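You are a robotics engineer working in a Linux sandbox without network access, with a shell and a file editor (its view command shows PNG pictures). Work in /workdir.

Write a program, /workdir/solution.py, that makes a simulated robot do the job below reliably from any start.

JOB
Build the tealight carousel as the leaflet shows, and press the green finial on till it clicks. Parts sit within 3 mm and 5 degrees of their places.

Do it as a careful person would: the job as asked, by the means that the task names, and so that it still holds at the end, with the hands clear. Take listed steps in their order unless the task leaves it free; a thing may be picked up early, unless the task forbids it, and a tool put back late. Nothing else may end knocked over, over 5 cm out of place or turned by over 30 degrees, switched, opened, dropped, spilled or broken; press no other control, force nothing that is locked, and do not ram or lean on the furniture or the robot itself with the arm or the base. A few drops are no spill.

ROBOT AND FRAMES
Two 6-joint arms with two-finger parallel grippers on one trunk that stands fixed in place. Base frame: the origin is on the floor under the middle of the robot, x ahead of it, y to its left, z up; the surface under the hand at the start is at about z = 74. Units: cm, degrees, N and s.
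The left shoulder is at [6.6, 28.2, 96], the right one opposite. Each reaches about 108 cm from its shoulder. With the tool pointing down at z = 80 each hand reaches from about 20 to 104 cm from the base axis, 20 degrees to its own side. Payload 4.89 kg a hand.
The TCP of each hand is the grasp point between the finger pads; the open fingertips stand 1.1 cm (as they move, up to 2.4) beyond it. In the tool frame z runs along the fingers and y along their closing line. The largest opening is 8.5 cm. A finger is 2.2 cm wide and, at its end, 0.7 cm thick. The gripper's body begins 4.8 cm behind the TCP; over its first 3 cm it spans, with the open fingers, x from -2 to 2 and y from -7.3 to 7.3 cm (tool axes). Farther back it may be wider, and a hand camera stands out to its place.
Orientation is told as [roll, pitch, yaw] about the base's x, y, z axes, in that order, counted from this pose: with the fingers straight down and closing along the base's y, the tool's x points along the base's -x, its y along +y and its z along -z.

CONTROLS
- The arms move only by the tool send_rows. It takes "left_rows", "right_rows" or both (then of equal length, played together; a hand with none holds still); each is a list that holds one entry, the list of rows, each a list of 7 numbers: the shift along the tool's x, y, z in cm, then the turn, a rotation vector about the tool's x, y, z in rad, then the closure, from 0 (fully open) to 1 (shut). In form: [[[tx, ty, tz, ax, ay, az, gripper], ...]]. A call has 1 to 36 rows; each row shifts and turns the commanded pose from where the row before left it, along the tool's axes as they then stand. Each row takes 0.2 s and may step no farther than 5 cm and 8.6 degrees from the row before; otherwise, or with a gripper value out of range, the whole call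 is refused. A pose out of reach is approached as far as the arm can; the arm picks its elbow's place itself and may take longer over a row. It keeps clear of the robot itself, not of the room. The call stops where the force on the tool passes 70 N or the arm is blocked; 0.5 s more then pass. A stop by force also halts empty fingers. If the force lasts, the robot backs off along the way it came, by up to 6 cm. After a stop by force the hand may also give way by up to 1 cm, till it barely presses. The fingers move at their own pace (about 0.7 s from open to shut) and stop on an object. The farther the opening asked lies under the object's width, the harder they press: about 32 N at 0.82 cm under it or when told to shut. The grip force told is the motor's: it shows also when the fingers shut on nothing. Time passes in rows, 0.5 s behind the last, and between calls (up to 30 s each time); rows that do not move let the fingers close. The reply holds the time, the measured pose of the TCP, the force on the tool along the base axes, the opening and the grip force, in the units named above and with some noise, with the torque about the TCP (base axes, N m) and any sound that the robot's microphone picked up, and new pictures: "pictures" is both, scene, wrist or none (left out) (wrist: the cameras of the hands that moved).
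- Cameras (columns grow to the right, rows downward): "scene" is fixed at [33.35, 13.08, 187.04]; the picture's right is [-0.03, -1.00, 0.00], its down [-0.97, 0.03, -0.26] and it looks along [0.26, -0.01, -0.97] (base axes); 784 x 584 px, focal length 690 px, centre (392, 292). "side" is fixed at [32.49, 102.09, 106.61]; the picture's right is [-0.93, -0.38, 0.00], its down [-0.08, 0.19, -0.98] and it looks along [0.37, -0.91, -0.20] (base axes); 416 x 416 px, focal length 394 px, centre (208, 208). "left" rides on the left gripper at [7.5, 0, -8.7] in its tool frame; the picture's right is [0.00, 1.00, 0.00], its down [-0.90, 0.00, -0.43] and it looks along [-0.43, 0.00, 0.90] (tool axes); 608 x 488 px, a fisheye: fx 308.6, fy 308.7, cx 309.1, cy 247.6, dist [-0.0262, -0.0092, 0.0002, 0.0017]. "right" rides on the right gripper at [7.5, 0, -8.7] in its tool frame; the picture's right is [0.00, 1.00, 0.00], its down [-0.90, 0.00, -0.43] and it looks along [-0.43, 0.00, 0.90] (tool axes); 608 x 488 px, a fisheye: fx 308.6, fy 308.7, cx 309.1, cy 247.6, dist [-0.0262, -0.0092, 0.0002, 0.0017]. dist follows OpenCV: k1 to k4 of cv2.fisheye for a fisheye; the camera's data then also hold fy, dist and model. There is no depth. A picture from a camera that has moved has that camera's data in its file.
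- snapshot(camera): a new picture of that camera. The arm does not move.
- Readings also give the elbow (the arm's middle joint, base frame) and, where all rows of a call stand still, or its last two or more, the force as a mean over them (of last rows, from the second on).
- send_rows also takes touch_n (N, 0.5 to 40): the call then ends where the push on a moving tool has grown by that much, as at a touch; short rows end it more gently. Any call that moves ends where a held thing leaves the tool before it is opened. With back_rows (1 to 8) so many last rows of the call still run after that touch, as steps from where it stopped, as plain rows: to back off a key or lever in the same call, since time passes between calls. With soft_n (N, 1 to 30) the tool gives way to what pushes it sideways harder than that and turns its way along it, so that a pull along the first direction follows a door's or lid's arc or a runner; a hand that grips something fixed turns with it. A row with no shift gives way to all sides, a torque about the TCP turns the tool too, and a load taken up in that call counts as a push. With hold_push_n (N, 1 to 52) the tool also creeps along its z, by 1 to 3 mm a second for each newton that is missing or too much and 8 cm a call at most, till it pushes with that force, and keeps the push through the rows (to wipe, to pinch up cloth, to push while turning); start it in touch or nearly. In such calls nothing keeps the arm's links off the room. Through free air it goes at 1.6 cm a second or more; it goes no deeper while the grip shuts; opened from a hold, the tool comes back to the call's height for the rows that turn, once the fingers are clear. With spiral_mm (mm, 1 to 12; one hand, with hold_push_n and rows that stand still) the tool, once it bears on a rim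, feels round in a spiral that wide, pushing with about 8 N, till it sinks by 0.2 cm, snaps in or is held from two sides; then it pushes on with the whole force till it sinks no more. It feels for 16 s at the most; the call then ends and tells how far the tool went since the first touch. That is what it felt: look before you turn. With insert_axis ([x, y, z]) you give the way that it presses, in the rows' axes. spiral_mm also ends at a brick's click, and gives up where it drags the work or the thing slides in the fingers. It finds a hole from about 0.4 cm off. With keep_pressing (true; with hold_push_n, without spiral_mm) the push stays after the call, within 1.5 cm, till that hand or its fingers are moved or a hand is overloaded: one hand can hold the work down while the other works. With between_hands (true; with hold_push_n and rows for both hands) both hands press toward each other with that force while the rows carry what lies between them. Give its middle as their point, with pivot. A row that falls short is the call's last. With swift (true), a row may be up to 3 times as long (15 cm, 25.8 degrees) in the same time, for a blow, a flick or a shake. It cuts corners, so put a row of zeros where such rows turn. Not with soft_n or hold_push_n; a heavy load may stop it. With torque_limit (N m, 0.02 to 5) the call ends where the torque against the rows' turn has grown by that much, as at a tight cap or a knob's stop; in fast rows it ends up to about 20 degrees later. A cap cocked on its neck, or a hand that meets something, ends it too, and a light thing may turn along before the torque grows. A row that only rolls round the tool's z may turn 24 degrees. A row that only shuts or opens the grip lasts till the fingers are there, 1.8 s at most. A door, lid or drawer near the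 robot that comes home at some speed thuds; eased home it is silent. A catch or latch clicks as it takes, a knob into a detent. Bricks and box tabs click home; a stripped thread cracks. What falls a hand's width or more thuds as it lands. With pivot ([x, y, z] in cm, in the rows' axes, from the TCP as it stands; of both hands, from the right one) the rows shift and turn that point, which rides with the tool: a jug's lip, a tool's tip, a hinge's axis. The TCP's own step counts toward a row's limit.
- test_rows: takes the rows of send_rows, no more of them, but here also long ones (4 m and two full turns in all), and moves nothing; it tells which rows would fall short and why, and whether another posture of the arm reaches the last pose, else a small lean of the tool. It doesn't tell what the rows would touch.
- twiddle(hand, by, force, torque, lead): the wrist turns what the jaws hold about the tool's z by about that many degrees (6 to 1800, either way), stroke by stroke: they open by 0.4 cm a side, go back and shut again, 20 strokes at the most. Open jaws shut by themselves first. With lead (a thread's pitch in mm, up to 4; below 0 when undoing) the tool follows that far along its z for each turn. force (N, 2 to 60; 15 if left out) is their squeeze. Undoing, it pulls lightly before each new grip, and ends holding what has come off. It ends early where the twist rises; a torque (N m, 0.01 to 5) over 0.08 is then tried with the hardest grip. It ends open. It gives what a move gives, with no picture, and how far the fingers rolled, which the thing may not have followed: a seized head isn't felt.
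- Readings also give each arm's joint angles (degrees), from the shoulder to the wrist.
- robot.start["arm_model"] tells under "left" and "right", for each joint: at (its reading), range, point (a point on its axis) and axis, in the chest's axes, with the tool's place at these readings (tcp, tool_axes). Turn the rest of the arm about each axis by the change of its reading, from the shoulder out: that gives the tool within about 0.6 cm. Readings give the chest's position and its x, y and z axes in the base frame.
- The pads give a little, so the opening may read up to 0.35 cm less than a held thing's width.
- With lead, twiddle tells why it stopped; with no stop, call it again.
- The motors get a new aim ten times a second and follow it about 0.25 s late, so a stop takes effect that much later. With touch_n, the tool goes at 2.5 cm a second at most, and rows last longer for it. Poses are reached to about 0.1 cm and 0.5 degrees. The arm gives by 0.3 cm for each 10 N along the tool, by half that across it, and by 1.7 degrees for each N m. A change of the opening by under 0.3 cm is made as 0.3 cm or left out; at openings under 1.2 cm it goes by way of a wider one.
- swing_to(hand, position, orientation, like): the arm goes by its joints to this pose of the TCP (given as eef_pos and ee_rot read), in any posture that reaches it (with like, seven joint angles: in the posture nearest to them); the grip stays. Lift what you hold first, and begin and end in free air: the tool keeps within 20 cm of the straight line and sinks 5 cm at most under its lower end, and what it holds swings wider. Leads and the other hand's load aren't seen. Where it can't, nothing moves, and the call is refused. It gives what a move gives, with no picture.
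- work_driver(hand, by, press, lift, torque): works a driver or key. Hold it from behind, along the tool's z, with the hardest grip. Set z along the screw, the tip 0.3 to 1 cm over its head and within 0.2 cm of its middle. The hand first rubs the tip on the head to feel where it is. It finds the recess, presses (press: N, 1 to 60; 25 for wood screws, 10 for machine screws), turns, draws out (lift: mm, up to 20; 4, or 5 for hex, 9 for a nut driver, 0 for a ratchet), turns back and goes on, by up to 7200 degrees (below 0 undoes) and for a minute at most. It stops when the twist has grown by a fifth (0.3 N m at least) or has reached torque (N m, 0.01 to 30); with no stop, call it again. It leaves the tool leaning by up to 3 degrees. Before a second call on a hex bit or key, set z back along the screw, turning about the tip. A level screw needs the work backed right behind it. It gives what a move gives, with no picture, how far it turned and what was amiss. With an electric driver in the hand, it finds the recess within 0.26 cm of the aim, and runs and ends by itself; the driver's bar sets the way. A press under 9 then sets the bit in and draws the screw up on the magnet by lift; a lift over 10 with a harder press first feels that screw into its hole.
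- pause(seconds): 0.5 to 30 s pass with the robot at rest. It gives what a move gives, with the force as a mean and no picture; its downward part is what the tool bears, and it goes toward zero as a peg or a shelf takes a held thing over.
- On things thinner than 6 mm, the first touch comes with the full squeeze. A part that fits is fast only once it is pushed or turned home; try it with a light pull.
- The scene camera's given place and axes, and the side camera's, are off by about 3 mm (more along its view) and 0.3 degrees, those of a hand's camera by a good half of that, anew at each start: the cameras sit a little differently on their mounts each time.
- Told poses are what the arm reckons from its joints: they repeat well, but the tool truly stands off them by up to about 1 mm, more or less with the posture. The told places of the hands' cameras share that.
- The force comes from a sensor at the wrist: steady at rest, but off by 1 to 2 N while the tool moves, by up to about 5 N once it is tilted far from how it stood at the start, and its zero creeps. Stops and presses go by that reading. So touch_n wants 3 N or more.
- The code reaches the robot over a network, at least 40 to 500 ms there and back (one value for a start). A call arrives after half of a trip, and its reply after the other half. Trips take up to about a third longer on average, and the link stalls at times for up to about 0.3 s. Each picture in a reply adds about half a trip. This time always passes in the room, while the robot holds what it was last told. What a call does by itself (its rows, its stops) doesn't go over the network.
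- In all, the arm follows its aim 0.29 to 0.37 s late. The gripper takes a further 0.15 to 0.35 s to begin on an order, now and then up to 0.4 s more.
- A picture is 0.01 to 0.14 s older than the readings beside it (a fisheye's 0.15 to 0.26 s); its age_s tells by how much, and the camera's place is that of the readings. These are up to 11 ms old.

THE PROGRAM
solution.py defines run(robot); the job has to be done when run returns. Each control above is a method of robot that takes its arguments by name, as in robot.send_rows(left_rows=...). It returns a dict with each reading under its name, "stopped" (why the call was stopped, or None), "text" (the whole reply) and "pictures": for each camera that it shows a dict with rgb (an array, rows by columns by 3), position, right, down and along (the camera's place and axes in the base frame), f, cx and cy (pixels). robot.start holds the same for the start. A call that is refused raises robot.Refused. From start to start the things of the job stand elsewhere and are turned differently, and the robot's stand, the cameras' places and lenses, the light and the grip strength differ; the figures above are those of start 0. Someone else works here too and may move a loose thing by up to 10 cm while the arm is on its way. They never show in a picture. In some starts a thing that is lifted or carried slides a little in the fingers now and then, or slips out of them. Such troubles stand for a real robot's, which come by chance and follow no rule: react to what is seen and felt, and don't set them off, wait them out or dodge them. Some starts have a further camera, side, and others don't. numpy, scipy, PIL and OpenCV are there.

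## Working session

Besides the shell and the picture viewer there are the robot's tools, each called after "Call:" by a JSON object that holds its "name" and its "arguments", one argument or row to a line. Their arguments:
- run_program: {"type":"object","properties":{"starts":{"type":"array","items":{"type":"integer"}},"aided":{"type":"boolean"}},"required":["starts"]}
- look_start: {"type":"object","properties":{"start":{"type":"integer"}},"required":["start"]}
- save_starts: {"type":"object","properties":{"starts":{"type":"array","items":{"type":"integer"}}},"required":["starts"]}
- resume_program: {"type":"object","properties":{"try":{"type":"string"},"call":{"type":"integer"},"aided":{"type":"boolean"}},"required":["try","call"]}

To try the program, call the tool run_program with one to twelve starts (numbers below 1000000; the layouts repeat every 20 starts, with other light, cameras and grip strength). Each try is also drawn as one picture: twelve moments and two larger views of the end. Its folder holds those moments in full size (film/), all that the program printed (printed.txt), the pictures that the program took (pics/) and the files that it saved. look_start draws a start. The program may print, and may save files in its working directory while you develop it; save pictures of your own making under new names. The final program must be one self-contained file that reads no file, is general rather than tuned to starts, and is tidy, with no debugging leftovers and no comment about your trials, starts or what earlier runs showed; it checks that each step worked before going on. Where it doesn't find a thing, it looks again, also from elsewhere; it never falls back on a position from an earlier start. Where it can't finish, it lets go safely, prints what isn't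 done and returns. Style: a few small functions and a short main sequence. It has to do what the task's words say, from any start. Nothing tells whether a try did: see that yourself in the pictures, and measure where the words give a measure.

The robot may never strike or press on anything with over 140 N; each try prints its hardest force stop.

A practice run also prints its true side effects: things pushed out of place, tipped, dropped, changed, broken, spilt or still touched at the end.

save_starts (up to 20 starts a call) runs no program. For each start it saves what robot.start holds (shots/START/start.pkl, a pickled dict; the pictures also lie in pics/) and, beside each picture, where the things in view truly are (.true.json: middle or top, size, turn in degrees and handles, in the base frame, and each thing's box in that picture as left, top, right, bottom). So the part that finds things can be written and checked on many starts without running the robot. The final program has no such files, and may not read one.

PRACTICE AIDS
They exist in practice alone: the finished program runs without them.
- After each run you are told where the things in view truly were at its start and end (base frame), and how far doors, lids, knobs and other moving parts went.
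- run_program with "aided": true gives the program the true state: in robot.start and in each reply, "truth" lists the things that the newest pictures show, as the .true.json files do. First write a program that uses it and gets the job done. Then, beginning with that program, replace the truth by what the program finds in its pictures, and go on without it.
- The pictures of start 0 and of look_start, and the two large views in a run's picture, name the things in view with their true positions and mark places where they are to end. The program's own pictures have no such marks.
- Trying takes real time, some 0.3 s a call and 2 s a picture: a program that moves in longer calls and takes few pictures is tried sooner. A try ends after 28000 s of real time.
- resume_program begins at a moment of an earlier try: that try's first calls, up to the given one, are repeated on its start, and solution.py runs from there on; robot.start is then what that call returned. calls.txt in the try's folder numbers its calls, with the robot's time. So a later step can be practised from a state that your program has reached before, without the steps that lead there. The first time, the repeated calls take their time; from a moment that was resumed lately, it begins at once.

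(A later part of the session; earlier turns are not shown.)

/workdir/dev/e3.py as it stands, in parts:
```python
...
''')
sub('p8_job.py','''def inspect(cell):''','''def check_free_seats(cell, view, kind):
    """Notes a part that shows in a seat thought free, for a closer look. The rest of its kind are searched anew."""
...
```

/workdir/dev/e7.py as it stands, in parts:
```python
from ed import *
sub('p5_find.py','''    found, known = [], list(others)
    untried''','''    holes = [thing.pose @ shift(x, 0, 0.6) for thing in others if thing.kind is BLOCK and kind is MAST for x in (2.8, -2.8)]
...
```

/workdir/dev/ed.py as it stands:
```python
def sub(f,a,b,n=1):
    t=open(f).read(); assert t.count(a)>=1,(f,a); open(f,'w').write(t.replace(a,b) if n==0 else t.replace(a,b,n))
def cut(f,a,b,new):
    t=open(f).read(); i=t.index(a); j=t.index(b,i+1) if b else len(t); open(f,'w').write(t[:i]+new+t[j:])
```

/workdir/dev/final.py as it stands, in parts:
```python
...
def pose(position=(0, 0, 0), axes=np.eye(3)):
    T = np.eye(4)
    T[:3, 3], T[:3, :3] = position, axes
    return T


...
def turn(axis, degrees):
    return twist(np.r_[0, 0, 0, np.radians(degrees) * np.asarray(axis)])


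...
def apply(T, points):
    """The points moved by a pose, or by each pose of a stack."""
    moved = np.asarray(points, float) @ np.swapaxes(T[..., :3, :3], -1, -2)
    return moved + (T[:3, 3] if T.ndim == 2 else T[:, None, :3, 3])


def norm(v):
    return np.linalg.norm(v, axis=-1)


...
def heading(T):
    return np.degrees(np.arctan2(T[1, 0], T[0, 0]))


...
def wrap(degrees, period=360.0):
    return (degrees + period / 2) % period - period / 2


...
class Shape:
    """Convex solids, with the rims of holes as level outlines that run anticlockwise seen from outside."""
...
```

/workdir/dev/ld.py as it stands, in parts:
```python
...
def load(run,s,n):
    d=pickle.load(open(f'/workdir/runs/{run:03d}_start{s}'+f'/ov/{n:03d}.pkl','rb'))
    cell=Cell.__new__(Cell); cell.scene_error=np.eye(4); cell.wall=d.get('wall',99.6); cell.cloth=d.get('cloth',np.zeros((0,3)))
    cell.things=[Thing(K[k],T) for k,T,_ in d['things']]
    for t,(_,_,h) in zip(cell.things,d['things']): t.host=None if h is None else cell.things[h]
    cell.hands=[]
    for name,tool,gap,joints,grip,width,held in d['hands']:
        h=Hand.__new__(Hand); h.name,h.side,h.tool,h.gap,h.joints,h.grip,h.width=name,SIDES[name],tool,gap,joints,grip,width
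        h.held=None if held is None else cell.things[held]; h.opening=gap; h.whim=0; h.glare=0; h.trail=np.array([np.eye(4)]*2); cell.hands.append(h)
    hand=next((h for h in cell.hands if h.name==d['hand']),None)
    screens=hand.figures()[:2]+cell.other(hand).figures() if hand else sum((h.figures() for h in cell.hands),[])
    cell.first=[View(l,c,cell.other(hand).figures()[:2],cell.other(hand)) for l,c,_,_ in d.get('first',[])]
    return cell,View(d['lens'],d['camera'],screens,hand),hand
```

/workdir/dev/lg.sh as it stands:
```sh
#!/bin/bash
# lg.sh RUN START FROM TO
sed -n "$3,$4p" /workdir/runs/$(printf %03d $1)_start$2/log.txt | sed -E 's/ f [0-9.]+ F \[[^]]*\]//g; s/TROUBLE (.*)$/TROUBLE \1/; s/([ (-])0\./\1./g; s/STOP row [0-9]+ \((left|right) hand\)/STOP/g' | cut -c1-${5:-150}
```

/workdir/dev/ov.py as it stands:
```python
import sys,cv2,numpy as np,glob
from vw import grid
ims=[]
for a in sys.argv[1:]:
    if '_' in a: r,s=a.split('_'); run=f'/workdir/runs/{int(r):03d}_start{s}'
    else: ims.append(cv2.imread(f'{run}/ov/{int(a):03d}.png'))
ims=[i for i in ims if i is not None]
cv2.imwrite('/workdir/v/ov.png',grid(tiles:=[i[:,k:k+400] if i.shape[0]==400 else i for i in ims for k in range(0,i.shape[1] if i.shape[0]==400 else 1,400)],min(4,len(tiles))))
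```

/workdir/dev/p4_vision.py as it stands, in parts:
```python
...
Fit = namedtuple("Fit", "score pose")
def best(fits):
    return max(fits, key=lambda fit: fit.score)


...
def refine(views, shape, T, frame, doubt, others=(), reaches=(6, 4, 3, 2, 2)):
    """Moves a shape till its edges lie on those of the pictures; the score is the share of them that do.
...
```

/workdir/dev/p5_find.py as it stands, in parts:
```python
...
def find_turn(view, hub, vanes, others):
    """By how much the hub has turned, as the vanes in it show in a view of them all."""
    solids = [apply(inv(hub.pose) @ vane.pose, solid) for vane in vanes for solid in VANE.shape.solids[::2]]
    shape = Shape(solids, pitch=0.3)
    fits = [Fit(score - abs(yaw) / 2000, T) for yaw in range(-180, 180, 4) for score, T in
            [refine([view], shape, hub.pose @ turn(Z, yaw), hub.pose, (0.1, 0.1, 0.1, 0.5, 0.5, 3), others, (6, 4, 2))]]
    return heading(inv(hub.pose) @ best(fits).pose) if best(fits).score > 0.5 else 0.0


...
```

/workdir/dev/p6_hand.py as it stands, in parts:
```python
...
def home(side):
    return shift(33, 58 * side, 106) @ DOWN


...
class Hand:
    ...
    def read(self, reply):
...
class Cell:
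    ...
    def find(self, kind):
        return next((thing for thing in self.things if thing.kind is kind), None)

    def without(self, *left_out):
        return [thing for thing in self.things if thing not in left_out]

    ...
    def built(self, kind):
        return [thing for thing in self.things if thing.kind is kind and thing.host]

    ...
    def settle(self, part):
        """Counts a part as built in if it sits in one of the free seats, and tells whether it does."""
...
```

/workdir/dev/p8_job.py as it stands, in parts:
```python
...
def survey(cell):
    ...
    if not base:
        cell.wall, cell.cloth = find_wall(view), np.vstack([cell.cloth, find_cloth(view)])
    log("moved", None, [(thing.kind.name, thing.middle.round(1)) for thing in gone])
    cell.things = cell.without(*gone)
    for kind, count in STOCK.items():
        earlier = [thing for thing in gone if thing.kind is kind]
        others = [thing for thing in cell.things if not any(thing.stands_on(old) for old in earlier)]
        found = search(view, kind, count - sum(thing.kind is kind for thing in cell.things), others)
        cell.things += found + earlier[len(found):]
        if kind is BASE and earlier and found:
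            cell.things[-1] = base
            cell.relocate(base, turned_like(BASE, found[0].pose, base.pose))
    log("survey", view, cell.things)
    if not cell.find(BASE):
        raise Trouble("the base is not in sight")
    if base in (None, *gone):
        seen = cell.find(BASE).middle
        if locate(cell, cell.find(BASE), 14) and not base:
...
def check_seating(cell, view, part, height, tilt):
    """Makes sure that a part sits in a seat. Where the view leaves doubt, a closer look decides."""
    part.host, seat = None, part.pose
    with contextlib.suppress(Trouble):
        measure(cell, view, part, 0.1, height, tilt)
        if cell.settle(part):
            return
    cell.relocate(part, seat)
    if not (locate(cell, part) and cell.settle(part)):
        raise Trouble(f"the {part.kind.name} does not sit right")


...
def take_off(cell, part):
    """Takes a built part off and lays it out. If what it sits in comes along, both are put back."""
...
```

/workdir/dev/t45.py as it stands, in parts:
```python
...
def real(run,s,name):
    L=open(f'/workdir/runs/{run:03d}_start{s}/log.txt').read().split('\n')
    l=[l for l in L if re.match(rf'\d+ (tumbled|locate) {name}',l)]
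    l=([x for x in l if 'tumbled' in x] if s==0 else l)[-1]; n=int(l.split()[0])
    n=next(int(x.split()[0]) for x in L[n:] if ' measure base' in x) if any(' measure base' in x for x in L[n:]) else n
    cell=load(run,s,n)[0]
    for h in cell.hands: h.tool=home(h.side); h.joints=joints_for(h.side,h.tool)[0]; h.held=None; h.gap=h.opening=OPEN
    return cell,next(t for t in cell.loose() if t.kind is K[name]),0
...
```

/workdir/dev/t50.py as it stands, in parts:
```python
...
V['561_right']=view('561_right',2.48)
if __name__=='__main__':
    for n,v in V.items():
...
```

```bash
cd /workdir/dev; nproc; cat > t52.py <<'E'
from ld import *
import re, os
from multiprocessing import Pool
jobs=[]
for f in sorted(glob.glob('/workdir/runs/0[234]*_start*/log.txt')):
    run,s=map(int,re.findall(r'(\d+)_start(\d+)',f)[0])
    if run not in (24,25,26,27,28,29,32,45): continue
    L=open(f).read().split('\n')
    for i,l in enumerate(L):
        if ' TROUBLE ' in l:
            for m in L[i+1:i+8]:
                if ' measure base' in m:
                    n=int(m.split()[0])
                    if os.path.exists(f[:-7]+f'ov/{n:03d}.pkl'): jobs.append((run,s,n))
                    break
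def one(j):
    cell,view,hand=load(*j)
    hub=cell.find(HUB); vanes=cell.built(VANE); others=cell.without(*vanes)
    if not vanes or hand.held: return
    holes=[min(HOLES,key=lambda h:norm((hub.pose@h-v.pose)[:3,3])) for v in vanes]
    shape = Shape([apply(h, solid) for h in holes for solid in VANE.shape.solids[::2]], pitch=0.3)
    fits=[refine([view], shape, hub.pose @ turn(Z, yaw), hub.pose, (0.1, 0.1, 0.1, 0.5, 0.5, 3), others, (6, 4, 2)) for yaw in range(-180,180,4)]
    sc=[max(f.score for f in fits if abs(wrap(heading(inv(hub.pose)@f.pose)-y,360))<=30) for y in range(0,360,60)]
    return j,len(vanes),np.round(sc,2),round(heading(inv(hub.pose)@best(fits).pose))
if __name__=='__main__':
    jobs=sorted(set(jobs)); print(len(jobs))
    with Pool(4) as p:
        for r in p.imap(one,jobs):
            if r: print(*r,flush=True)
E
OMP_NUM_THREADS=1 timeout 570 python t52.py | head -120
```

```text
2
275
(24, 37, 223) 6 [0.82 0.82 0.82 0.82 0.82 0.82] -180
(25, 226, 147) 2 [0.66 0.48 0.2  0.18 0.2  0.4 ] 0
(25, 261, 173) 4 [0.74 0.39 0.34 0.74 0.39 0.34] -180
(25, 267, 135) 1 [0.81 0.31 0.21 0.29 0.33 0.33] 0
(25, 267, 150) 1 [0.8  0.33 0.22 0.26 0.31 0.38] 0
(25, 275, 950) 2 [0.58 0.25 0.5  0.26 0.5  0.27] 1
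(25, 275, 953) 2 [0.69 0.17 0.48 0.23 0.47 0.24] 0
(25, 275, 1017) 3 [0.63 0.5  0.5  0.51 0.34 0.54] 0
(25, 275, 1024) 2 [0.68 0.43 0.56 0.68 0.43 0.56] 180
(25, 275, 1029) 2 [0.57 0.43 0.52 0.59 0.43 0.54] -180
(25, 275, 1037) 1 [0.85 0.88 0.75 0.78 0.2  0.29] 60
(25, 275, 1074) 1 [0.82 0.84 0.74 0.82 0.19 0.19] 60
(25, 275, 1134) 1 [0.75 0.69 0.71 0.3  0.4  0.77] -76
(25, 275, 1139) 1 [0.84 0.76 0.59 0.64 0.3  0.31] -2
(25, 275, 1144) 1 [0.88 0.73 0.65 0.67 0.34 0.2 ] -1
(25, 275, 1150) 1 [0.75 0.7  0.64 0.35 0.37 0.79] -61
(25, 278, 156) 2 [0.84 0.45 0.18 0.16 0.23 0.44] 0
(25, 297, 207) 5 [0.83 0.68 0.72 0.67 0.7  0.69] 0
(25, 297, 223) 5 [0.84 0.69 0.71 0.66 0.7  0.7 ] 0
(26, 297, 206) 5 [0.81 0.69 0.71 0.64 0.68 0.65] 0
(26, 297, 231) 5 [0.85 0.69 0.7  0.66 0.72 0.69] 0
(27, 45, 247) 5 [0.83 0.66 0.69 0.64 0.68 0.66] 0
(27, 48, 134) 1 [0.83 0.29 0.32 0.42 0.25 0.23] 0
(27, 50, 190) 4 [0.79 0.67 0.46 0.44 0.47 0.64] -1
(27, 51, 122) 1 [0.84 0.34 0.27 0.3  0.29 0.31] 0
(27, 54, 226) 6 [0.82 0.82 0.82 0.82 0.82 0.82] 60
(28, 56, 224) 5 [0.75 0.68 0.62 0.61 0.64 0.64] 0
(28, 57, 202) 4 [0.87 0.71 0.52 0.52 0.52 0.71] 0
(28, 60, 226) 6 [0.82 0.82 0.83 0.82 0.83 0.83] -119
(28, 61, 254) 6 [0.83 0.83 0.83 0.83 0.83 0.83] 179
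(28, 64, 186) 3 [0.85 0.43 0.43 0.54 0.41 0.48] 0
(28, 65, 242) 6 [0.77 0.77 0.77 0.77 0.77 0.77] 0
(28, 66, 149) 2 [0.77 0.16 0.43 0.18 0.42 0.22] 0
(28, 66, 238) 6 [0.79 0.79 0.79 0.79 0.79 0.79] 60
(29, 2, 222) 4 [0.86 0.73 0.47 0.4  0.4  0.66] -1
(29, 14, 319) 6 [0.83 0.82 0.82 0.82 0.82 0.82] 0
(29, 14, 330) 6 [0.77 0.76 0.77 0.76 0.76 0.76] 0
(29, 14, 349) 6 [0.79 0.78 0.79 0.79 0.79 0.79] -60
(29, 16, 153) 1 [0.83 0.3  0.36 0.31 0.29 0.3 ] -2
(29, 16, 189) 2 [0.84 0.21 0.27 0.84 0.22 0.27] 0
(29, 16, 229) 3 [0.82 0.32 0.44 0.61 0.34 0.38] -1
(29, 16, 249) 3 [0.81 0.36 0.39 0.53 0.38 0.39] 0
(29, 16, 265) 3 [0.76 0.26 0.38 0.53 0.23 0.37] 0
(29, 17, 166) 2 [0.87 0.54 0.21 0.22 0.22 0.53] 0
(29, 17, 176) 2 [0.89 0.56 0.24 0.22 0.24 0.49] 0
(29, 17, 246) 5 [0.76 0.6  0.63 0.57 0.63 0.64] 0
(29, 17, 258) 5 [0.8  0.68 0.67 0.6  0.64 0.67] -1
(29, 17, 269) 5 [0.84 0.69 0.67 0.64 0.69 0.71] 0
(29, 17, 281) 5 [0.87 0.73 0.74 0.71 0.72 0.76] 0
(29, 17, 294) 5 [0.86 0.72 0.73 0.69 0.72 0.72] 0
(29, 17, 305) 5 [0.84 0.71 0.71 0.67 0.69 0.69] 0
(29, 17, 316) 5 [0.8  0.66 0.68 0.6  0.62 0.66] 0
(29, 17, 327) 5 [0.76 0.58 0.62 0.57 0.64 0.63] 0
(29, 17, 339) 5 [0.77 0.64 0.66 0.58 0.65 0.63] 0
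(32, 0, 166) 2 [0.84 0.44 0.2  0.2  0.22 0.54] 0
(32, 0, 203) 3 [0.79 0.34 0.47 0.53 0.38 0.4 ] 0
(32, 0, 222) 3 [0.83 0.4  0.5  0.66 0.4  0.5 ] 0
(32, 0, 239) 3 [0.74 0.34 0.39 0.52 0.35 0.43] 0
(32, 0, 301) 5 [0.84 0.63 0.65 0.63 0.64 0.63] 0
(32, 0, 316) 5 [0.82 0.71 0.7  0.67 0.69 0.69] 0
(32, 0, 328) 5 [0.88 0.77 0.74 0.75 0.74 0.73] 0
(32, 0, 343) 5 [0.86 0.68 0.68 0.62 0.69 0.7 ] 0
(32, 0, 356) 5 [0.84 0.7  0.71 0.65 0.65 0.71] 0
(32, 0, 373) 5 [0.79 0.66 0.64 0.62 0.65 0.65] 0
(32, 0, 387) 5 [0.85 0.8  0.78 0.77 0.78 0.76] 0
(32, 0, 400) 5 [0.87 0.68 0.7  0.65 0.71 0.72] 0
(32, 1, 224) 5 [0.81 0.7  0.69 0.7  0.69 0.7 ] 0
(32, 1, 235) 5 [0.81 0.68 0.66 0.63 0.66 0.62] 0
(32, 1, 247) 5 [0.83 0.7  0.7  0.66 0.69 0.7 ] 0
(32, 1, 258) 5 [0.78 0.69 0.66 0.61 0.64 0.63] 0
(32, 1, 269) 5 [0.83 0.71 0.71 0.68 0.7  0.68] 0
(32, 1, 280) 5 [0.85 0.73 0.73 0.65 0.71 0.72] 0
(32, 1, 290) 5 [0.82 0.68 0.71 0.6  0.64 0.64] 0
(32, 1, 300) 5 [0.8  0.67 0.68 0.67 0.68 0.67] 0
(32, 1, 311) 5 [0.83 0.7  0.7  0.67 0.7  0.69] 0
(32, 3, 155) 1 [0.85 0.19 0.21 0.28 0.22 0.25] 0
(32, 3, 251) 5 [0.74 0.67 0.64 0.61 0.66 0.65] 3
(32, 3, 270) 5 [0.75 0.67 0.61 0.62 0.64 0.64] 0
(32, 3, 308) 6 [0.78 0.78 0.78 0.78 0.77 0.78] 120
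(32, 3, 325) 6 [0.8  0.81 0.8  0.81 0.81 0.8 ] 180
(32, 3, 335) 6 [0.8 0.8 0.8 0.8 0.8 0.8] 60
(32, 3, 345) 6 [0.79 0.79 0.79 0.79 0.79 0.79] 120
(32, 3, 355) 6 [0.76 0.76 0.77 0.76 0.77 0.76] 120
(32, 3, 365) 6 [0.75 0.76 0.76 0.76 0.76 0.76] 120
(32, 3, 377) 6 [0.77 0.77 0.77 0.77 0.77 0.77] 60
(32, 3, 387) 6 [0.78 0.77 0.77 0.77 0.77 0.77] 0
(32, 3, 399) 6 [0.75 0.75 0.75 0.75 0.75 0.75] 0
(32, 4, 220) 5 [0.82 0.68 0.66 0.65 0.72 0.68] 0
(32, 4, 259) 6 [0.8 0.8 0.8 0.8 0.8 0.8] 122
(32, 5, 274) 5 [0.82 0.69 0.68 0.64 0.68 0.69] 0
(32, 5, 312) 6 [0.84 0.84 0.85 0.84 0.84 0.85] 120
(32, 7, 281) 3 [0.76 0.46 0.37 0.15 0.4  0.57] 0
(32, 7, 384) 5 [0.78 0.66 0.65 0.6  0.63 0.64] 0
(32, 7, 443) 5 [0.76 0.63 0.63 0.57 0.62 0.61] 0
(32, 7, 461) 5 [0.8  0.65 0.66 0.59 0.62 0.66] 0
(32, 7, 501) 6 [0.82 0.82 0.82 0.82 0.82 0.82] -179
(32, 8, 131) 1 [0.94 0.25 0.16 0.34 0.3  0.24] 0
(32, 8, 206) 4 [0.81 0.45 0.67 0.43 0.64 0.44] 0
(32, 8, 272) 6 [0.83 0.83 0.83 0.83 0.84 0.83] -121
(32, 9, 259) 5 [0.77 0.61 0.64 0.6  0.63 0.66] 0
(32, 9, 296) 6 [0.83 0.84 0.84 0.84 0.84 0.84] 180
(32, 9, 306) 6 [0.75 0.76 0.75 0.75 0.75 0.75] 60
(32, 9, 318) 6 [0.75 0.74 0.75 0.75 0.75 0.75] -120
(32, 9, 330) 6 [0.79 0.79 0.79 0.79 0.79 0.79] -60
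(32, 9, 340) 6 [0.76 0.75 0.76 0.75 0.76 0.76] 119
(32, 9, 350) 6 [0.77 0.77 0.77 0.77 0.77 0.77] 59
(32, 9, 360) 6 [0.83 0.83 0.84 0.83 0.83 0.84] 119
(32, 9, 370) 6 [0.78 0.78 0.78 0.78 0.78 0.77] 123
(32, 9, 380) 6 [0.77 0.77 0.76 0.77 0.76 0.76] 59
(32, 12, 164) 1 [0.82 0.31 0.3  0.32 0.23 0.22] 0
(32, 12, 262) 5 [0.82 0.67 0.71 0.62 0.67 0.67] 0
(32, 12, 277) 5 [0.76 0.67 0.63 0.6  0.65 0.64] 0
(32, 12, 297) 5 [0.83 0.65 0.69 0.63 0.69 0.69] 1
(32, 12, 334) 6 [0.79 0.79 0.79 0.79 0.79 0.79] 120
(32, 15, 185) 3 [0.8  0.51 0.33 0.15 0.4  0.59] 0
(32, 15, 203) 3 [0.81 0.59 0.42 0.19 0.38 0.52] 0
(32, 15, 284) 6 [0.76 0.76 0.76 0.76 0.76 0.76] 120
(32, 18, 156) 1 [0.89 0.31 0.34 0.21 0.38 0.26] 0
(32, 18, 217) 3 [0.79 0.6  0.4  0.21 0.35 0.56] 0Traceback (most recent call last):
  File "/workdir/dev/t52.py", line 29, in <module>
    if r: print(*r,flush=True)
          ~~~~~^^^^^^^^^^^^^^^
BrokenPipeError: [Errno 32] Broken pipe
Exception ignored on flushing sys.stdout:
BrokenPipeError: [Errno 32] Broken pipe
```

```bash
cd /workdir/dev; ./lg.sh 45 10 376 406 170; python ov.py 45_10 419 437 >/dev/null 2>&1; ls /workdir/v/ov.png
```

```text
376 measure vane .83 (65.46 6.85 91.23) yaw -83.1 tilt 1.5 d [-.14 -.06  .01]
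377 measure vane .81 (63.72 7.50 91.22) yaw -143.3 tilt 2.4 d [-.13  .07  .01]
378 measure vane .90 (65.01 10.54 91.23) yaw 96.7 tilt 2.1 d [ .19 -.03 -.  ]
379 measure vane .81 (66.97 7.96 91.23) yaw -23.1 tilt 1.9 d [-.03 -.19  .01]
380 install vane 5 t=1528.9
381 moved [('vane', array([60.2,  6.5, 76.5]))]
382 survey {}
383 locate vane .70 (65.26 2.60 78.59) yaw 126.5 tilt .6
384 tumbled vane .76 (65.19 2.70 76.55) yaw 128.4 tilt 116.8
385 peg [0.83 .67] -.5
386 TROUBLE left t=1558.4 gap 8.48 at [50.  6. 89.] right t=1517.2 gap 2.2 at [ 33. -58. 106.] the vane could not be gripped where it lay  
387 moved [('vane', array([62.2,  6.2, 76.9]))]
388 survey {}
389 measure base .69 (65.24 8.73 73.92) yaw 7.3 tilt .2 d [ .   -.01  .02]
390 measure hub .87 (65.22 8.70 88.58) yaw 37.4 tilt .4 d [-.04 -.06 -.  ]
391 freeseat vane .07
392 measure tealight .96 (60.05 12.88 75.70) yaw -11.6 tilt .7 d [ .01  .03 -.  ]
393 measure tealight .68 (69.35 13.89 75.74) yaw 34.7 tilt 1.8 d [ .01 -.08  .  ]
394 measure vane .83 (66.72 9.82 91.19) yaw 36.9 tilt 1.6 d [-.03  .08 -.  ]
395 measure vane .90 (65.45 6.85 91.18) yaw -83.1 tilt 1.3 d [0.09 .01 .02]
396 measure vane .87 (63.71 7.48 91.17) yaw -143.3 tilt 2.5 d [ .06 -.07  .01]
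397 measure vane .92 (65.02 10.54 91.18) yaw 96.9 tilt 2.1 d [-.06 -.01  .01]
398 measure vane .79 (66.97 7.97 91.19) yaw -23.1 tilt 1.6 d [0.06 .09 .  ]
399 install vane 5 t=1581.2
400 moved [('vane', array([62.2,  6.1, 76.9]))]
401 survey {}
402 locate vane .69 (65.30 2.63 78.60) yaw 127.1 tilt .6
403 tumbled vane .75 (65.14 2.69 76.63) yaw 128.3 tilt 116.4
404 peg [0.84 .69] -.4
405 TROUBLE left t=1614.1 gap 8.48 at [56.  3. 92.] right t=1517.2 gap 2.2 at [ 33. -58. 106.] the vane could not be gripped where it lay  
406 measure base .70 (65.23 8.72 73.94) yaw 6.2 tilt .2 d [ .02 -.04  .01]
/workdir/v/ov.png
```

View /workdir/v/ov.png

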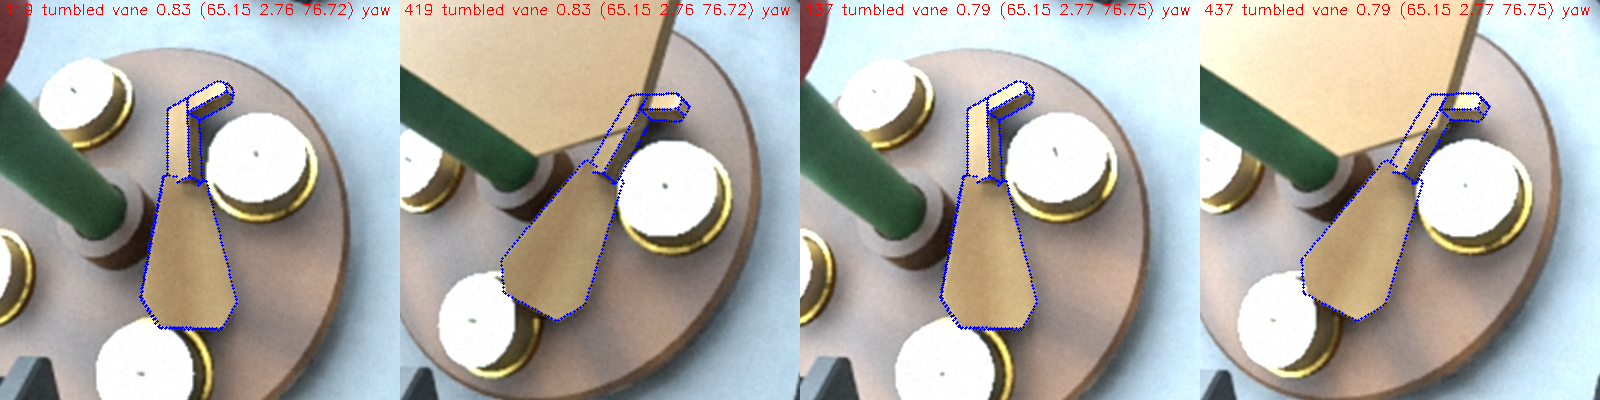

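```bash
cd /workdir/dev; python - <<'E'
from ed import sub
sub('p8_job.py', """        cell.things += found + earlier[len(found):]
""", """        for new in found:
            new.tries = max([old.tries for old in earlier if norm(new.middle - old.middle) < 5], default=0)
        cell.things += found + earlier[len(found):]
""")
sub('p8_job.py', """            if cell.settle(part):
                return
            if under_rotor""", """            if cell.settle(part):  # A vane that has fallen into its hole may have jammed short of home.
                return take_off(cell, part) if kind is VANE else None
            if under_rotor""")
sub('p5_find.py', """    solids = [apply(inv(hub.pose) @ vane.pose, solid) for vane in vanes for solid in VANE.shape.solids[::2]]
    shape = Shape(solids, pitch=0.3)
    fits = [Fit(score - abs(yaw) / 2000, T) for yaw""", """    holes = [min(HOLES, key=lambda hole: norm((hub.pose @ hole - vane.pose)[:3, 3])) for vane in vanes]
    shape = Shape([apply(hole, solid) for hole in holes for solid in VANE.shape.solids[::2]], pitch=0.3)
    fits = [Fit(score - min(abs(yaw), 40) / 500, T) for yaw""")
E
python -c "import drop2"
```

```text
(no output)
```

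Call:
{"name": "run_program", "arguments": {
  "starts": [0,9,10,3,6,7,12,13]
}}

```text
start 0: the program ran to its end; ended at 1395 s after 656 calls; force stops 0; side effects: none; picture: runs/046_start0/film.png
truly, at the start (base frame, cm): carousel base middle [63.8, 7.8, 76.0], turned -86.0 degrees; tealight middle [40.6, 22.2, 75.1], turned -24.0 degrees; tealight middle [68.1, 24.7, 75.1], turned 98.0 degrees; tealight middle [80.8, 14.9, 75.1], turned 24.0 degrees; tealight middle [47.6, 10.2, 75.1], turned 122.0 degrees; green mast middle [59.7, 36.8, 80.3], turned 74.0 degrees; brass spindle middle [60.2, 23.4, 77.5], turned -126.0 degrees; red hub middle [37.9, 13.5, 75.3], turned -176.0 degrees; wooden vane middle [55.9, -9.3, 75.1], turned 3.0 degrees; wooden vane middle [83.3, -6.9, 75.1], turned -20.0 degrees; wooden vane middle [84.3, -19.7, 75.1], turned -119.0 degrees; wooden vane middle [35.5, -2.3, 75.1], turned -13.0 degrees; wooden vane middle [46.1, -20.5, 75.1], turned -114.0 degrees; wooden vane middle [48.6, -32.6, 75.1], turned 111.0 degrees; green finial middle [52.1, -17.1, 74.9], turned -34.0 degrees; vane holder middle [65.5, -19.1, 75.4], turned -87.0 degrees
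truly, at the end (base frame, cm): carousel base middle [63.8, 7.8, 76.0], turned -86.0 degrees; tealight middle [59.4, 2.9, 76.9], turned -32.0 degrees; tealight middle [68.1, 12.6, 76.9], turned 89.0 degrees; tealight middle [58.8, 12.2, 76.9], turned 24.0 degrees; tealight middle [68.7, 3.5, 76.9], turned 124.0 degrees; green mast middle [63.8, 7.8, 81.5], turned 43.0 degrees; brass spindle middle [63.8, 7.8, 89.0], turned -139.0 degrees; red hub middle [63.8, 7.8, 90.0], turned -178.0 degrees; wooden vane middle [67.2, 2.3, 91.0], turned -58.0 degrees; wooden vane middle [60.8, 2.1, 91.0], turned -118.0 degrees; wooden vane middle [70.2, 8.0, 91.0], turned 2.0 degrees; wooden vane middle [66.8, 13.5, 91.0], turned 62.0 degrees; wooden vane middle [60.3, 13.2, 91.0], turned 122.0 degrees; wooden vane middle [57.3, 7.5, 91.0], turned -178.0 degrees; green finial middle [63.8, 7.8, 93.1], turned -68.0 degrees; pink tablet middle [31.9, -57.0, 79.0], turned -90.0 degrees
layout 0 height -0.3 noted 0
Trouble: forced drop ('tealight', 2).
Trouble: forced drop ('mast', 0).
Trouble: forced drop ('spindle', 0).
Trouble: forced drop ('hub', 0).
Trouble: forced drop ('vane', 1).
Trouble: the hub is not where it was.
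Trouble: forced drop ('vane', 5).
Trouble: forced drop ('finial', 0).
The carousel is built, and the finial has clicked on.

start 9: the program ran to its end; ended at 1982 s after 853 calls; force stops 0; side effects: none; picture: runs/046_start9/film.png
truly, at the start (base frame, cm): carousel base middle [76.5, 8.4, 76.0], turned -82.0 degrees; tealight middle [70.1, 47.1, 75.1], turned -111.0 degrees; tealight middle [62.3, 30.6, 75.1], turned -128.0 degrees; tealight middle [61.2, 12.1, 75.1], turned -133.0 degrees; tealight middle [56.1, 19.2, 75.1], turned -27.0 degrees; green mast middle [74.6, 35.5, 80.3], turned 79.0 degrees; brass spindle middle [74.4, 24.1, 77.5], turned 63.0 degrees; red hub middle [54.8, -5.0, 75.3], turned 133.0 degrees; wooden vane middle [46.1, 13.3, 75.1], turned 155.0 degrees; wooden vane middle [85.7, -16.8, 75.1], turned -153.0 degrees; wooden vane middle [57.5, -37.7, 75.1], turned -20.0 degrees; wooden vane middle [58.1, -20.4, 75.1], turned -48.0 degrees; wooden vane middle [60.7, -31.7, 75.1], turned 143.0 degrees; wooden vane middle [86.0, -30.8, 75.1], turned -120.0 degrees; green finial middle [91.5, -6.6, 74.9], turned -86.0 degrees; vane holder middle [72.2, -19.5, 75.4], turned -90.0 degrees
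truly, at the end (base frame, cm): carousel base middle [76.5, 8.4, 76.0], turned -82.0 degrees; tealight middle [81.8, 4.6, 76.9], turned -146.0 degrees; tealight middle [72.5, 3.1, 76.9], turned -149.0 degrees; tealight middle [71.2, 12.3, 76.9], turned -125.0 degrees; tealight middle [80.5, 13.7, 76.9], turned -32.0 degrees; green mast middle [76.5, 8.4, 81.5], turned 61.0 degrees; brass spindle middle [76.5, 8.4, 89.0], turned 55.0 degrees; red hub middle [76.5, 8.4, 90.0], turned 155.0 degrees; wooden vane middle [81.7, 12.1, 91.0], turned 35.0 degrees; wooden vane middle [77.1, 2.0, 91.0], turned -84.0 degrees; wooden vane middle [75.9, 14.8, 91.0], turned 96.0 degrees; wooden vane middle [82.3, 5.7, 91.0], turned -25.0 degrees; wooden vane middle [70.6, 11.1, 91.0], turned 155.0 degrees; wooden vane middle [71.2, 4.7, 91.0], turned -145.0 degrees; green finial middle [76.5, 8.4, 93.1], turned 146.0 degrees; pink tablet middle [41.9, -57.0, 79.0], turned -90.0 degrees
truly, parts that move: window handle turns from 0 (shut) to 90 (open) degrees: 0 at the start, 0 to 0 on the way, 0 at the end
layout 9 height -0.3 noted 1
Trouble: forced drop ('tealight', 2).
Trouble: forced drop ('mast', 0).
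Trouble: forced drop ('spindle', 0).
Trouble: forced drop ('hub', 0).
Trouble: forced drop ('vane', 1).
Trouble: forced drop ('vane', 5).
Trouble: no loose vane is in sight.
Trouble: forced drop ('finial', 0).
The carousel is built, and the finial has clicked on.

start 10: the program ran to its end; ended at 1446 s after 684 calls; force stops 0; side effects: none; picture: runs/046_start10/film.png
truly, at the start (base frame, cm): carousel base middle [65.2, 8.8, 76.0], turned 7.0 degrees; tealight middle [82.3, -0.5, 75.1], turned 65.0 degrees; tealight middle [49.6, 10.9, 75.1], turned -145.0 degrees; tealight middle [80.4, 7.2, 75.1], turned 0.0 degrees; tealight middle [58.5, 42.3, 75.1], turned -112.0 degrees; green mast middle [67.9, 36.8, 80.3], turned 83.0 degrees; brass spindle middle [73.5, 25.3, 77.5], turned -165.0 degrees; red hub middle [40.2, -12.2, 75.3], turned 124.0 degrees; wooden vane middle [59.9, -25.7, 75.1], turned -24.0 degrees; wooden vane middle [42.6, -0.2, 75.1], turned -136.0 degrees; wooden vane middle [57.3, -36.6, 75.1], turned 81.0 degrees; wooden vane middle [80.4, -26.7, 75.1], turned 150.0 degrees; wooden vane middle [74.0, -40.8, 75.1], turned 79.0 degrees; wooden vane middle [93.8, -2.2, 75.1], turned -32.0 degrees; green finial middle [55.7, -8.9, 74.9], turned -82.0 degrees; vane holder middle [67.6, -20.7, 75.4], turned -89.0 degrees
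truly, at the end (base frame, cm): carousel base middle [65.2, 8.8, 76.0], turned 7.0 degrees; tealight middle [61.1, 3.6, 76.9], turned 57.0 degrees; tealight middle [70.4, 4.7, 76.9], turned -145.0 degrees; tealight middle [69.3, 13.9, 76.9], turned -4.0 degrees; tealight middle [60.1, 12.8, 76.9], turned -150.0 degrees; green mast middle [65.2, 8.8, 81.5], turned 55.0 degrees; brass spindle middle [65.2, 8.8, 89.0], turned -163.0 degrees; red hub middle [65.3, 8.7, 90.0], turned 157.0 degrees; wooden vane middle [70.4, 12.6, 91.0], turned 37.0 degrees; wooden vane middle [66.1, 2.4, 91.0], turned -83.0 degrees; wooden vane middle [60.1, 4.8, 91.0], turned -143.0 degrees; wooden vane middle [64.5, 15.1, 91.0], turned 97.0 degrees; wooden vane middle [59.3, 11.2, 91.0], turned 157.0 degrees; wooden vane middle [71.2, 6.2, 91.0], turned -23.0 degrees; green finial middle [65.2, 8.8, 93.1], turned -89.0 degrees; pink tablet middle [36.9, -57.0, 79.0], turned -90.0 degrees
layout 10 height 0.35 noted 0
Trouble: the tealight is not where it was.
Trouble: forced drop ('tealight', 2).
Trouble: forced drop ('mast', 0).
Trouble: forced drop ('spindle', 0).
Trouble: forced drop ('hub', 0).
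Trouble: forced drop ('vane', 1).
Trouble: forced drop ('vane', 5).
Trouble: forced drop ('finial', 0).
The carousel is built, and the finial has clicked on.

start 3: the program ran to its end; ended at 2489 s after 995 calls; force stops 0; side effects: none; picture: runs/046_start3/film.png
truly, at the start (base frame, cm): carousel base middle [71.5, 13.0, 76.0], turned -95.0 degrees; tealight middle [63.0, 45.1, 75.1], turned -126.0 degrees; tealight middle [58.1, 37.3, 75.1], turned -110.0 degrees; tealight middle [71.2, 49.6, 75.1], turned 177.0 degrees; tealight middle [45.0, 45.8, 75.1], turned 133.0 degrees; green mast middle [67.2, 34.3, 80.3], turned 92.0 degrees; brass spindle middle [56.9, 18.9, 77.5], turned -99.0 degrees; red hub middle [53.6, -14.3, 75.3], turned 46.0 degrees; wooden vane middle [79.2, -4.5, 75.1], turned -76.0 degrees; wooden vane middle [65.8, -28.7, 76.3], turned -25.0 degrees; wooden vane middle [81.8, -34.3, 75.1], turned 78.0 degrees; wooden vane middle [88.6, -8.5, 75.1], turned 23.0 degrees; wooden vane middle [48.9, 4.0, 75.1], turned 72.0 degrees; wooden vane middle [61.9, -6.6, 75.1], turned -107.0 degrees; green finial middle [55.7, 26.4, 74.9], turned -34.0 degrees; vane holder middle [67.2, -14.5, 75.4], turned -90.0 degrees
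truly, at the end (base frame, cm): carousel base middle [71.5, 13.0, 76.0], turned -95.0 degrees; tealight middle [51.8, -28.0, 75.1], turned -162.0 degrees; tealight middle [61.4, 15.1, 75.9], turned -105.0 degrees; tealight middle [47.8, 16.1, 75.1], turned 162.0 degrees; tealight middle [47.8, 32.1, 75.1], turned 121.0 degrees; green mast middle [67.2, 34.3, 80.3], turned 92.0 degrees; brass spindle middle [56.9, 18.9, 77.5], turned -99.0 degrees; red hub middle [53.6, -14.3, 75.3], turned 46.0 degrees; wooden vane middle [79.2, -4.5, 75.1], turned -76.0 degrees; wooden vane middle [65.8, -28.7, 76.3], turned -25.0 degrees; wooden vane middle [81.8, -34.3, 75.1], turned 78.0 degrees; wooden vane middle [88.6, -8.5, 75.1], turned 23.0 degrees; wooden vane middle [48.9, 4.0, 75.1], turned 72.0 degrees; wooden vane middle [61.9, -6.6, 75.1], turned -107.0 degrees; green finial middle [55.7, 26.4, 74.9], turned -34.0 degrees; pink tablet middle [36.9, -52.0, 79.0], turned -90.0 degrees
layout 3 height -0.3 noted 1
Trouble: the tealight slipped out of the left hand.
Trouble: forced drop ('tealight', 2).
Trouble: the tealight could not be gripped where it lay.
Trouble: the tealight could not be gripped where it lay.
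Trouble: the tealight could not be gripped where it lay.
Trouble: the tealight could not be gripped where it lay.
Trouble: the tealight could not be gripped where it lay.
Trouble: the tealight could not be gripped where it lay.
Trouble: the tealight could not be gripped where it lay.
Trouble: the tealight could not be gripped where it lay.
Trouble: the tealight could not be gripped where it lay.
Trouble: the tealight could not be gripped where it lay.
Trouble: the tealight could not be gripped where it lay.
Trouble: the tealight could not be gripped where it lay.
Trouble: the tealight could not be gripped where it lay.
Trouble: the tealight could not be gripped where it lay.
Trouble: the tealight could not be gripped where it lay.
Trouble: the tealight could not be gripped where it lay.
Not done: 4 x tealight, 1 x mast, 1 x spindle, 1 x hub, 6 x vane, 1 x finial, the finial's click

start 6: the program ran to its end; ended at 2139 s after 804 calls; force stops 0; side effects: none; picture: runs/046_start6/film.png
truly, at the start (base frame, cm): carousel base middle [69.1, 15.9, 76.0], turned -93.0 degrees; tealight middle [54.4, 11.7, 75.1], turned -178.0 degrees; tealight middle [43.3, 12.0, 75.1], turned -81.0 degrees; tealight middle [60.2, 34.2, 75.1], turned 119.0 degrees; tealight middle [49.7, 35.5, 75.1], turned 75.0 degrees; green mast middle [69.0, 37.1, 80.3], turned 91.0 degrees; brass spindle middle [83.9, 8.2, 77.5], turned -72.0 degrees; red hub middle [46.9, 2.1, 75.3], turned 71.0 degrees; wooden vane middle [47.7, -9.3, 75.1], turned 11.0 degrees; wooden vane middle [84.1, -9.5, 75.1], turned -91.0 degrees; wooden vane middle [58.6, -9.7, 75.1], turned 124.0 degrees; wooden vane middle [61.0, -24.1, 75.2], turned -75.0 degrees; wooden vane middle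 [63.9, -37.2, 75.1], turned -154.0 degrees; wooden vane middle [73.0, -26.0, 76.5], turned 0.0 degrees; green finial middle [52.9, -20.6, 74.9], turned 130.0 degrees; vane holder middle [67.2, -14.5, 75.4], turned -90.0 degrees
truly, at the end (base frame, cm): carousel base middle [68.5, 17.0, 76.0], turned -86.0 degrees; tealight middle [64.2, 12.1, 76.9], turned -179.0 degrees; tealight middle [73.4, 12.7, 76.9], turned -82.0 degrees; tealight middle [72.9, 21.9, 76.9], turned 114.0 degrees; tealight middle [63.6, 21.3, 76.9], turned 61.0 degrees; green mast middle [68.5, 17.0, 81.5], turned 76.0 degrees; brass spindle middle [68.5, 17.0, 89.0], turned -70.0 degrees; red hub middle [68.5, 17.0, 90.0], turned 102.0 degrees; wooden vane middle [74.6, 15.0, 91.0], turned -18.0 degrees; wooden vane middle [73.3, 21.3, 91.0], turned 42.0 degrees; wooden vane middle [69.8, 10.7, 91.0], turned -78.0 degrees; wooden vane middle [63.7, 12.8, 91.0], turned -138.0 degrees; wooden vane middle [67.2, 23.4, 91.0], turned 102.0 degrees; wooden vane middle [62.4, 19.1, 91.0], turned 162.0 degrees; green finial middle [68.5, 17.0, 93.1], turned -146.0 degrees; pink tablet middle [36.9, -52.0, 79.0], turned -90.0 degrees
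layout 6 height -0.3 noted 0
Trouble: the tealight is not where it was.
Trouble: forced drop ('tealight', 2).
Trouble: forced drop ('mast', 0).
Trouble: the spindle slipped out of the left hand.
Trouble: forced drop ('spindle', 0).
Trouble: forced drop ('hub', 0).
Trouble: forced drop ('vane', 1).
Trouble: forced drop ('vane', 5).
Trouble: no loose vane is in sight.
Trouble: the hub is not where it was.
Trouble: forced drop ('finial', 0).
The carousel is built, and the finial has clicked on.

start 7: the program ran to its end; ended at 1915 s after 984 calls; force stops 0; side effects: none; picture: runs/046_start7/film.png
truly, at the start (base frame, cm): carousel base middle [60.0, 10.6, 76.0], turned -81.0 degrees; tealight middle [75.9, 3.0, 75.1], turned 93.0 degrees; tealight middle [80.3, 39.8, 75.1], turned -99.0 degrees; tealight middle [65.4, 37.1, 75.1], turned -30.0 degrees; tealight middle [39.3, 28.7, 75.1], turned -9.0 degrees; green mast middle [76.4, 27.8, 80.3], turned 82.0 degrees; brass spindle middle [66.4, 30.5, 77.5], turned -164.0 degrees; red hub middle [57.3, -7.2, 75.3], turned -177.0 degrees; wooden vane middle [62.1, -19.2, 75.1], turned -121.0 degrees; wooden vane middle [61.0, -33.9, 75.1], turned -119.0 degrees; wooden vane middle [86.1, -15.7, 75.1], turned 11.0 degrees; wooden vane middle [43.4, -15.2, 75.1], turned 156.0 degrees; wooden vane middle [74.5, -25.1, 76.5], turned 2.0 degrees; wooden vane middle [71.3, -37.1, 75.1], turned 173.0 degrees; green finial middle [77.2, -9.4, 74.9], turned 23.0 degrees; vane holder middle [68.5, -18.4, 75.4], turned -88.0 degrees
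truly, at the end (base frame, cm): carousel base middle [60.0, 10.6, 76.0], turned -81.0 degrees; tealight middle [65.4, 6.7, 76.9], turned 165.0 degrees; tealight middle [56.1, 5.3, 76.9], turned -115.0 degrees; tealight middle [64.0, 15.9, 76.9], turned -50.0 degrees; tealight middle [54.7, 14.5, 76.9], turned -18.0 degrees; green mast middle [60.0, 10.6, 81.5], turned 71.0 degrees; brass spindle middle [60.0, 10.6, 89.0], turned 172.0 degrees; red hub middle [60.0, 10.6, 90.0], turned -172.0 degrees; wooden vane middle [56.0, 15.6, 91.0], turned 128.0 degrees; wooden vane middle [64.0, 5.5, 91.0], turned -52.0 degrees; wooden vane middle [62.4, 16.6, 91.0], turned 68.0 degrees; wooden vane middle [53.6, 9.7, 91.0], turned -172.0 degrees; wooden vane middle [66.4, 11.5, 91.0], turned 8.0 degrees; wooden vane middle [57.6, 4.6, 91.0], turned -112.0 degrees; green finial middle [60.0, 10.6, 93.1], turned -161.0 degrees; pink tablet middle [36.9, -57.0, 79.0], turned -90.0 degrees
layout 7 height 0.35 noted 1
Trouble: forced drop ('tealight', 2).
Trouble: forced drop ('mast', 0).
Trouble: forced drop ('spindle', 0).
Trouble: the hub is not where it was.
Trouble: forced drop ('hub', 0).
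Trouble: forced drop ('vane', 1).
Trouble: the vane slipped out of the right hand.
Trouble: the finial could not be gripped where it lay.
Trouble: no good grip on the tealight.
Trouble: the vane slipped out of the right hand.
Trouble: forced drop ('vane', 5).
Trouble: the vane is not where it was.
Trouble: forced drop ('finial', 0).
The carousel is built, and the finial has clicked on.

start 12: the program ran to its end; ended at 1246 s after 625 calls; force stops 0; side effects: none; picture: runs/046_start12/film.png
truly, at the start (base frame, cm): carousel base middle [61.7, 8.5, 76.0], turned -165.0 degrees; tealight middle [38.8, 37.3, 75.1], turned 110.0 degrees; tealight middle [58.7, 26.1, 75.1], turned 170.0 degrees; tealight middle [41.1, 24.8, 75.1], turned -15.0 degrees; tealight middle [55.8, 44.4, 75.1], turned -109.0 degrees; green mast middle [69.7, 32.3, 80.3], turned 91.0 degrees; brass spindle middle [80.5, 2.0, 77.5], turned -157.0 degrees; red hub middle [39.5, 8.2, 75.3], turned -160.0 degrees; wooden vane middle [67.5, -12.5, 75.1], turned -98.0 degrees; wooden vane middle [87.9, -9.2, 75.1], turned -45.0 degrees; wooden vane middle [42.2, -28.6, 75.1], turned -137.0 degrees; wooden vane middle [35.3, -4.9, 75.1], turned -110.0 degrees; wooden vane middle [84.7, -21.2, 75.1], turned -79.0 degrees; wooden vane middle [73.4, -29.2, 75.1], turned 4.0 degrees; green finial middle [52.5, -22.5, 74.9], turned 148.0 degrees; leaflet middle [85.6, 44.7, 87.3], turned -94.0 degrees
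truly, at the end (base frame, cm): carousel base middle [61.7, 8.5, 76.0], turned -165.0 degrees; tealight middle [58.4, 2.7, 76.9], turned 78.0 degrees; tealight middle [65.0, 14.2, 76.9], turned 154.0 degrees; tealight middle [56.1, 11.8, 76.9], turned -24.0 degrees; tealight middle [67.4, 5.2, 76.9], turned -154.0 degrees; green mast middle [61.7, 8.5, 81.5], turned 70.0 degrees; brass spindle middle [61.7, 8.5, 89.0], turned -165.0 degrees; red hub middle [61.7, 8.5, 90.0], turned -164.0 degrees; wooden vane middle [60.1, 2.2, 91.0], turned -105.0 degrees; wooden vane middle [67.9, 10.2, 91.0], turned 16.0 degrees; wooden vane middle [57.1, 13.0, 91.8], turned 136.0 degrees; wooden vane middle [66.3, 3.9, 91.0], turned -44.0 degrees; wooden vane middle [55.5, 6.8, 91.0], turned -164.0 degrees; wooden vane middle [63.3, 14.7, 91.0], turned 75.0 degrees; green finial middle [61.7, 8.5, 93.1], turned -116.0 degrees; pink tablet middle [31.9, -57.0, 79.0], turned -90.0 degrees
layout 12 height -0.3 noted 0
Trouble: forced drop ('tealight', 2).
Trouble: forced drop ('mast', 0).
Trouble: forced drop ('spindle', 0).
Trouble: forced drop ('hub', 0).
Trouble: forced drop ('vane', 1).
Trouble: forced drop ('vane', 5).
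Trouble: the hub is not where it was.
Trouble: forced drop ('finial', 0).
The carousel is built, and the finial has clicked on.

start 13: the program ran to its end; ended at 1488 s after 722 calls; force stops 0; side effects: none; picture: runs/046_start13/film.png
truly, at the start (base frame, cm): carousel base middle [65.0, 11.2, 76.0], turned -91.0 degrees; tealight middle [64.3, 48.6, 75.1], turned -71.0 degrees; tealight middle [56.1, 35.5, 75.1], turned -155.0 degrees; tealight middle [80.3, -2.0, 75.1], turned -123.0 degrees; tealight middle [36.6, 25.0, 75.1], turned -7.0 degrees; green mast middle [71.7, 31.7, 80.3], turned 93.0 degrees; brass spindle middle [62.3, 28.3, 77.5], turned 64.0 degrees; red hub middle [42.9, 17.3, 75.3], turned -21.0 degrees; wooden vane middle [53.7, -14.8, 75.1], turned -123.0 degrees; wooden vane middle [50.1, 1.1, 75.1], turned 77.0 degrees; wooden vane middle [74.3, -14.1, 75.1], turned 82.0 degrees; wooden vane middle [43.0, -25.4, 75.1], turned -139.0 degrees; wooden vane middle [70.5, -34.2, 75.1], turned -114.0 degrees; wooden vane middle [40.0, -7.1, 75.1], turned 157.0 degrees; green finial middle [69.5, -10.0, 74.9], turned 149.0 degrees; vane holder middle [62.2, -19.5, 75.4], turned -90.0 degrees
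truly, at the end (base frame, cm): carousel base middle [65.0, 11.2, 76.0], turned -91.0 degrees; tealight middle [69.6, 6.4, 76.9], turned -109.0 degrees; tealight middle [60.4, 15.9, 76.9], turned -176.0 degrees; tealight middle [60.2, 6.5, 76.9], turned -127.0 degrees; tealight middle [69.7, 15.9, 76.9], turned -5.0 degrees; green mast middle [65.0, 11.2, 81.5], turned 68.0 degrees; brass spindle middle [65.0, 11.2, 89.0], turned 59.0 degrees; red hub middle [79.1, 12.4, 75.3], turned 137.0 degrees; wooden vane middle [53.0, 31.7, 75.1], turned 92.0 degrees; wooden vane middle [44.8, 4.3, 75.1], turned -88.0 degrees; wooden vane middle [44.3, 21.0, 75.1], turned -62.0 degrees; wooden vane middle [43.7, -26.3, 75.1], turned -28.0 degrees; wooden vane middle [45.2, -19.2, 75.1], turned 62.0 degrees; wooden vane middle [52.4, -6.9, 75.1], turned -59.0 degrees; green finial middle [69.5, -10.0, 74.9], turned 149.0 degrees; pink tablet middle [31.9, -57.0, 79.0], turned -90.0 degrees
layout 13 height 0.35 noted 1
Trouble: forced drop ('tealight', 2).
Trouble: forced drop ('mast', 0).
Trouble: forced drop ('spindle', 0).
Trouble: forced drop ('hub', 0).
Trouble: forced drop ('vane', 1).
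Trouble: the hub is not where it was.
Trouble: the vane does not sit right.
Trouble: the hub is not where it was.
Trouble: the hub is not where it was.
Trouble: the hub is not where it was.
Trouble: the hub is not where it was.
Trouble: the hub is not where it was.
Trouble: the hub is not where it was.
Trouble: the hub is not where it was.
Trouble: the hub is not where it was.
Trouble: the hub is not where it was.
Not done: 6 x vane, 1 x finial, the finial's click
```

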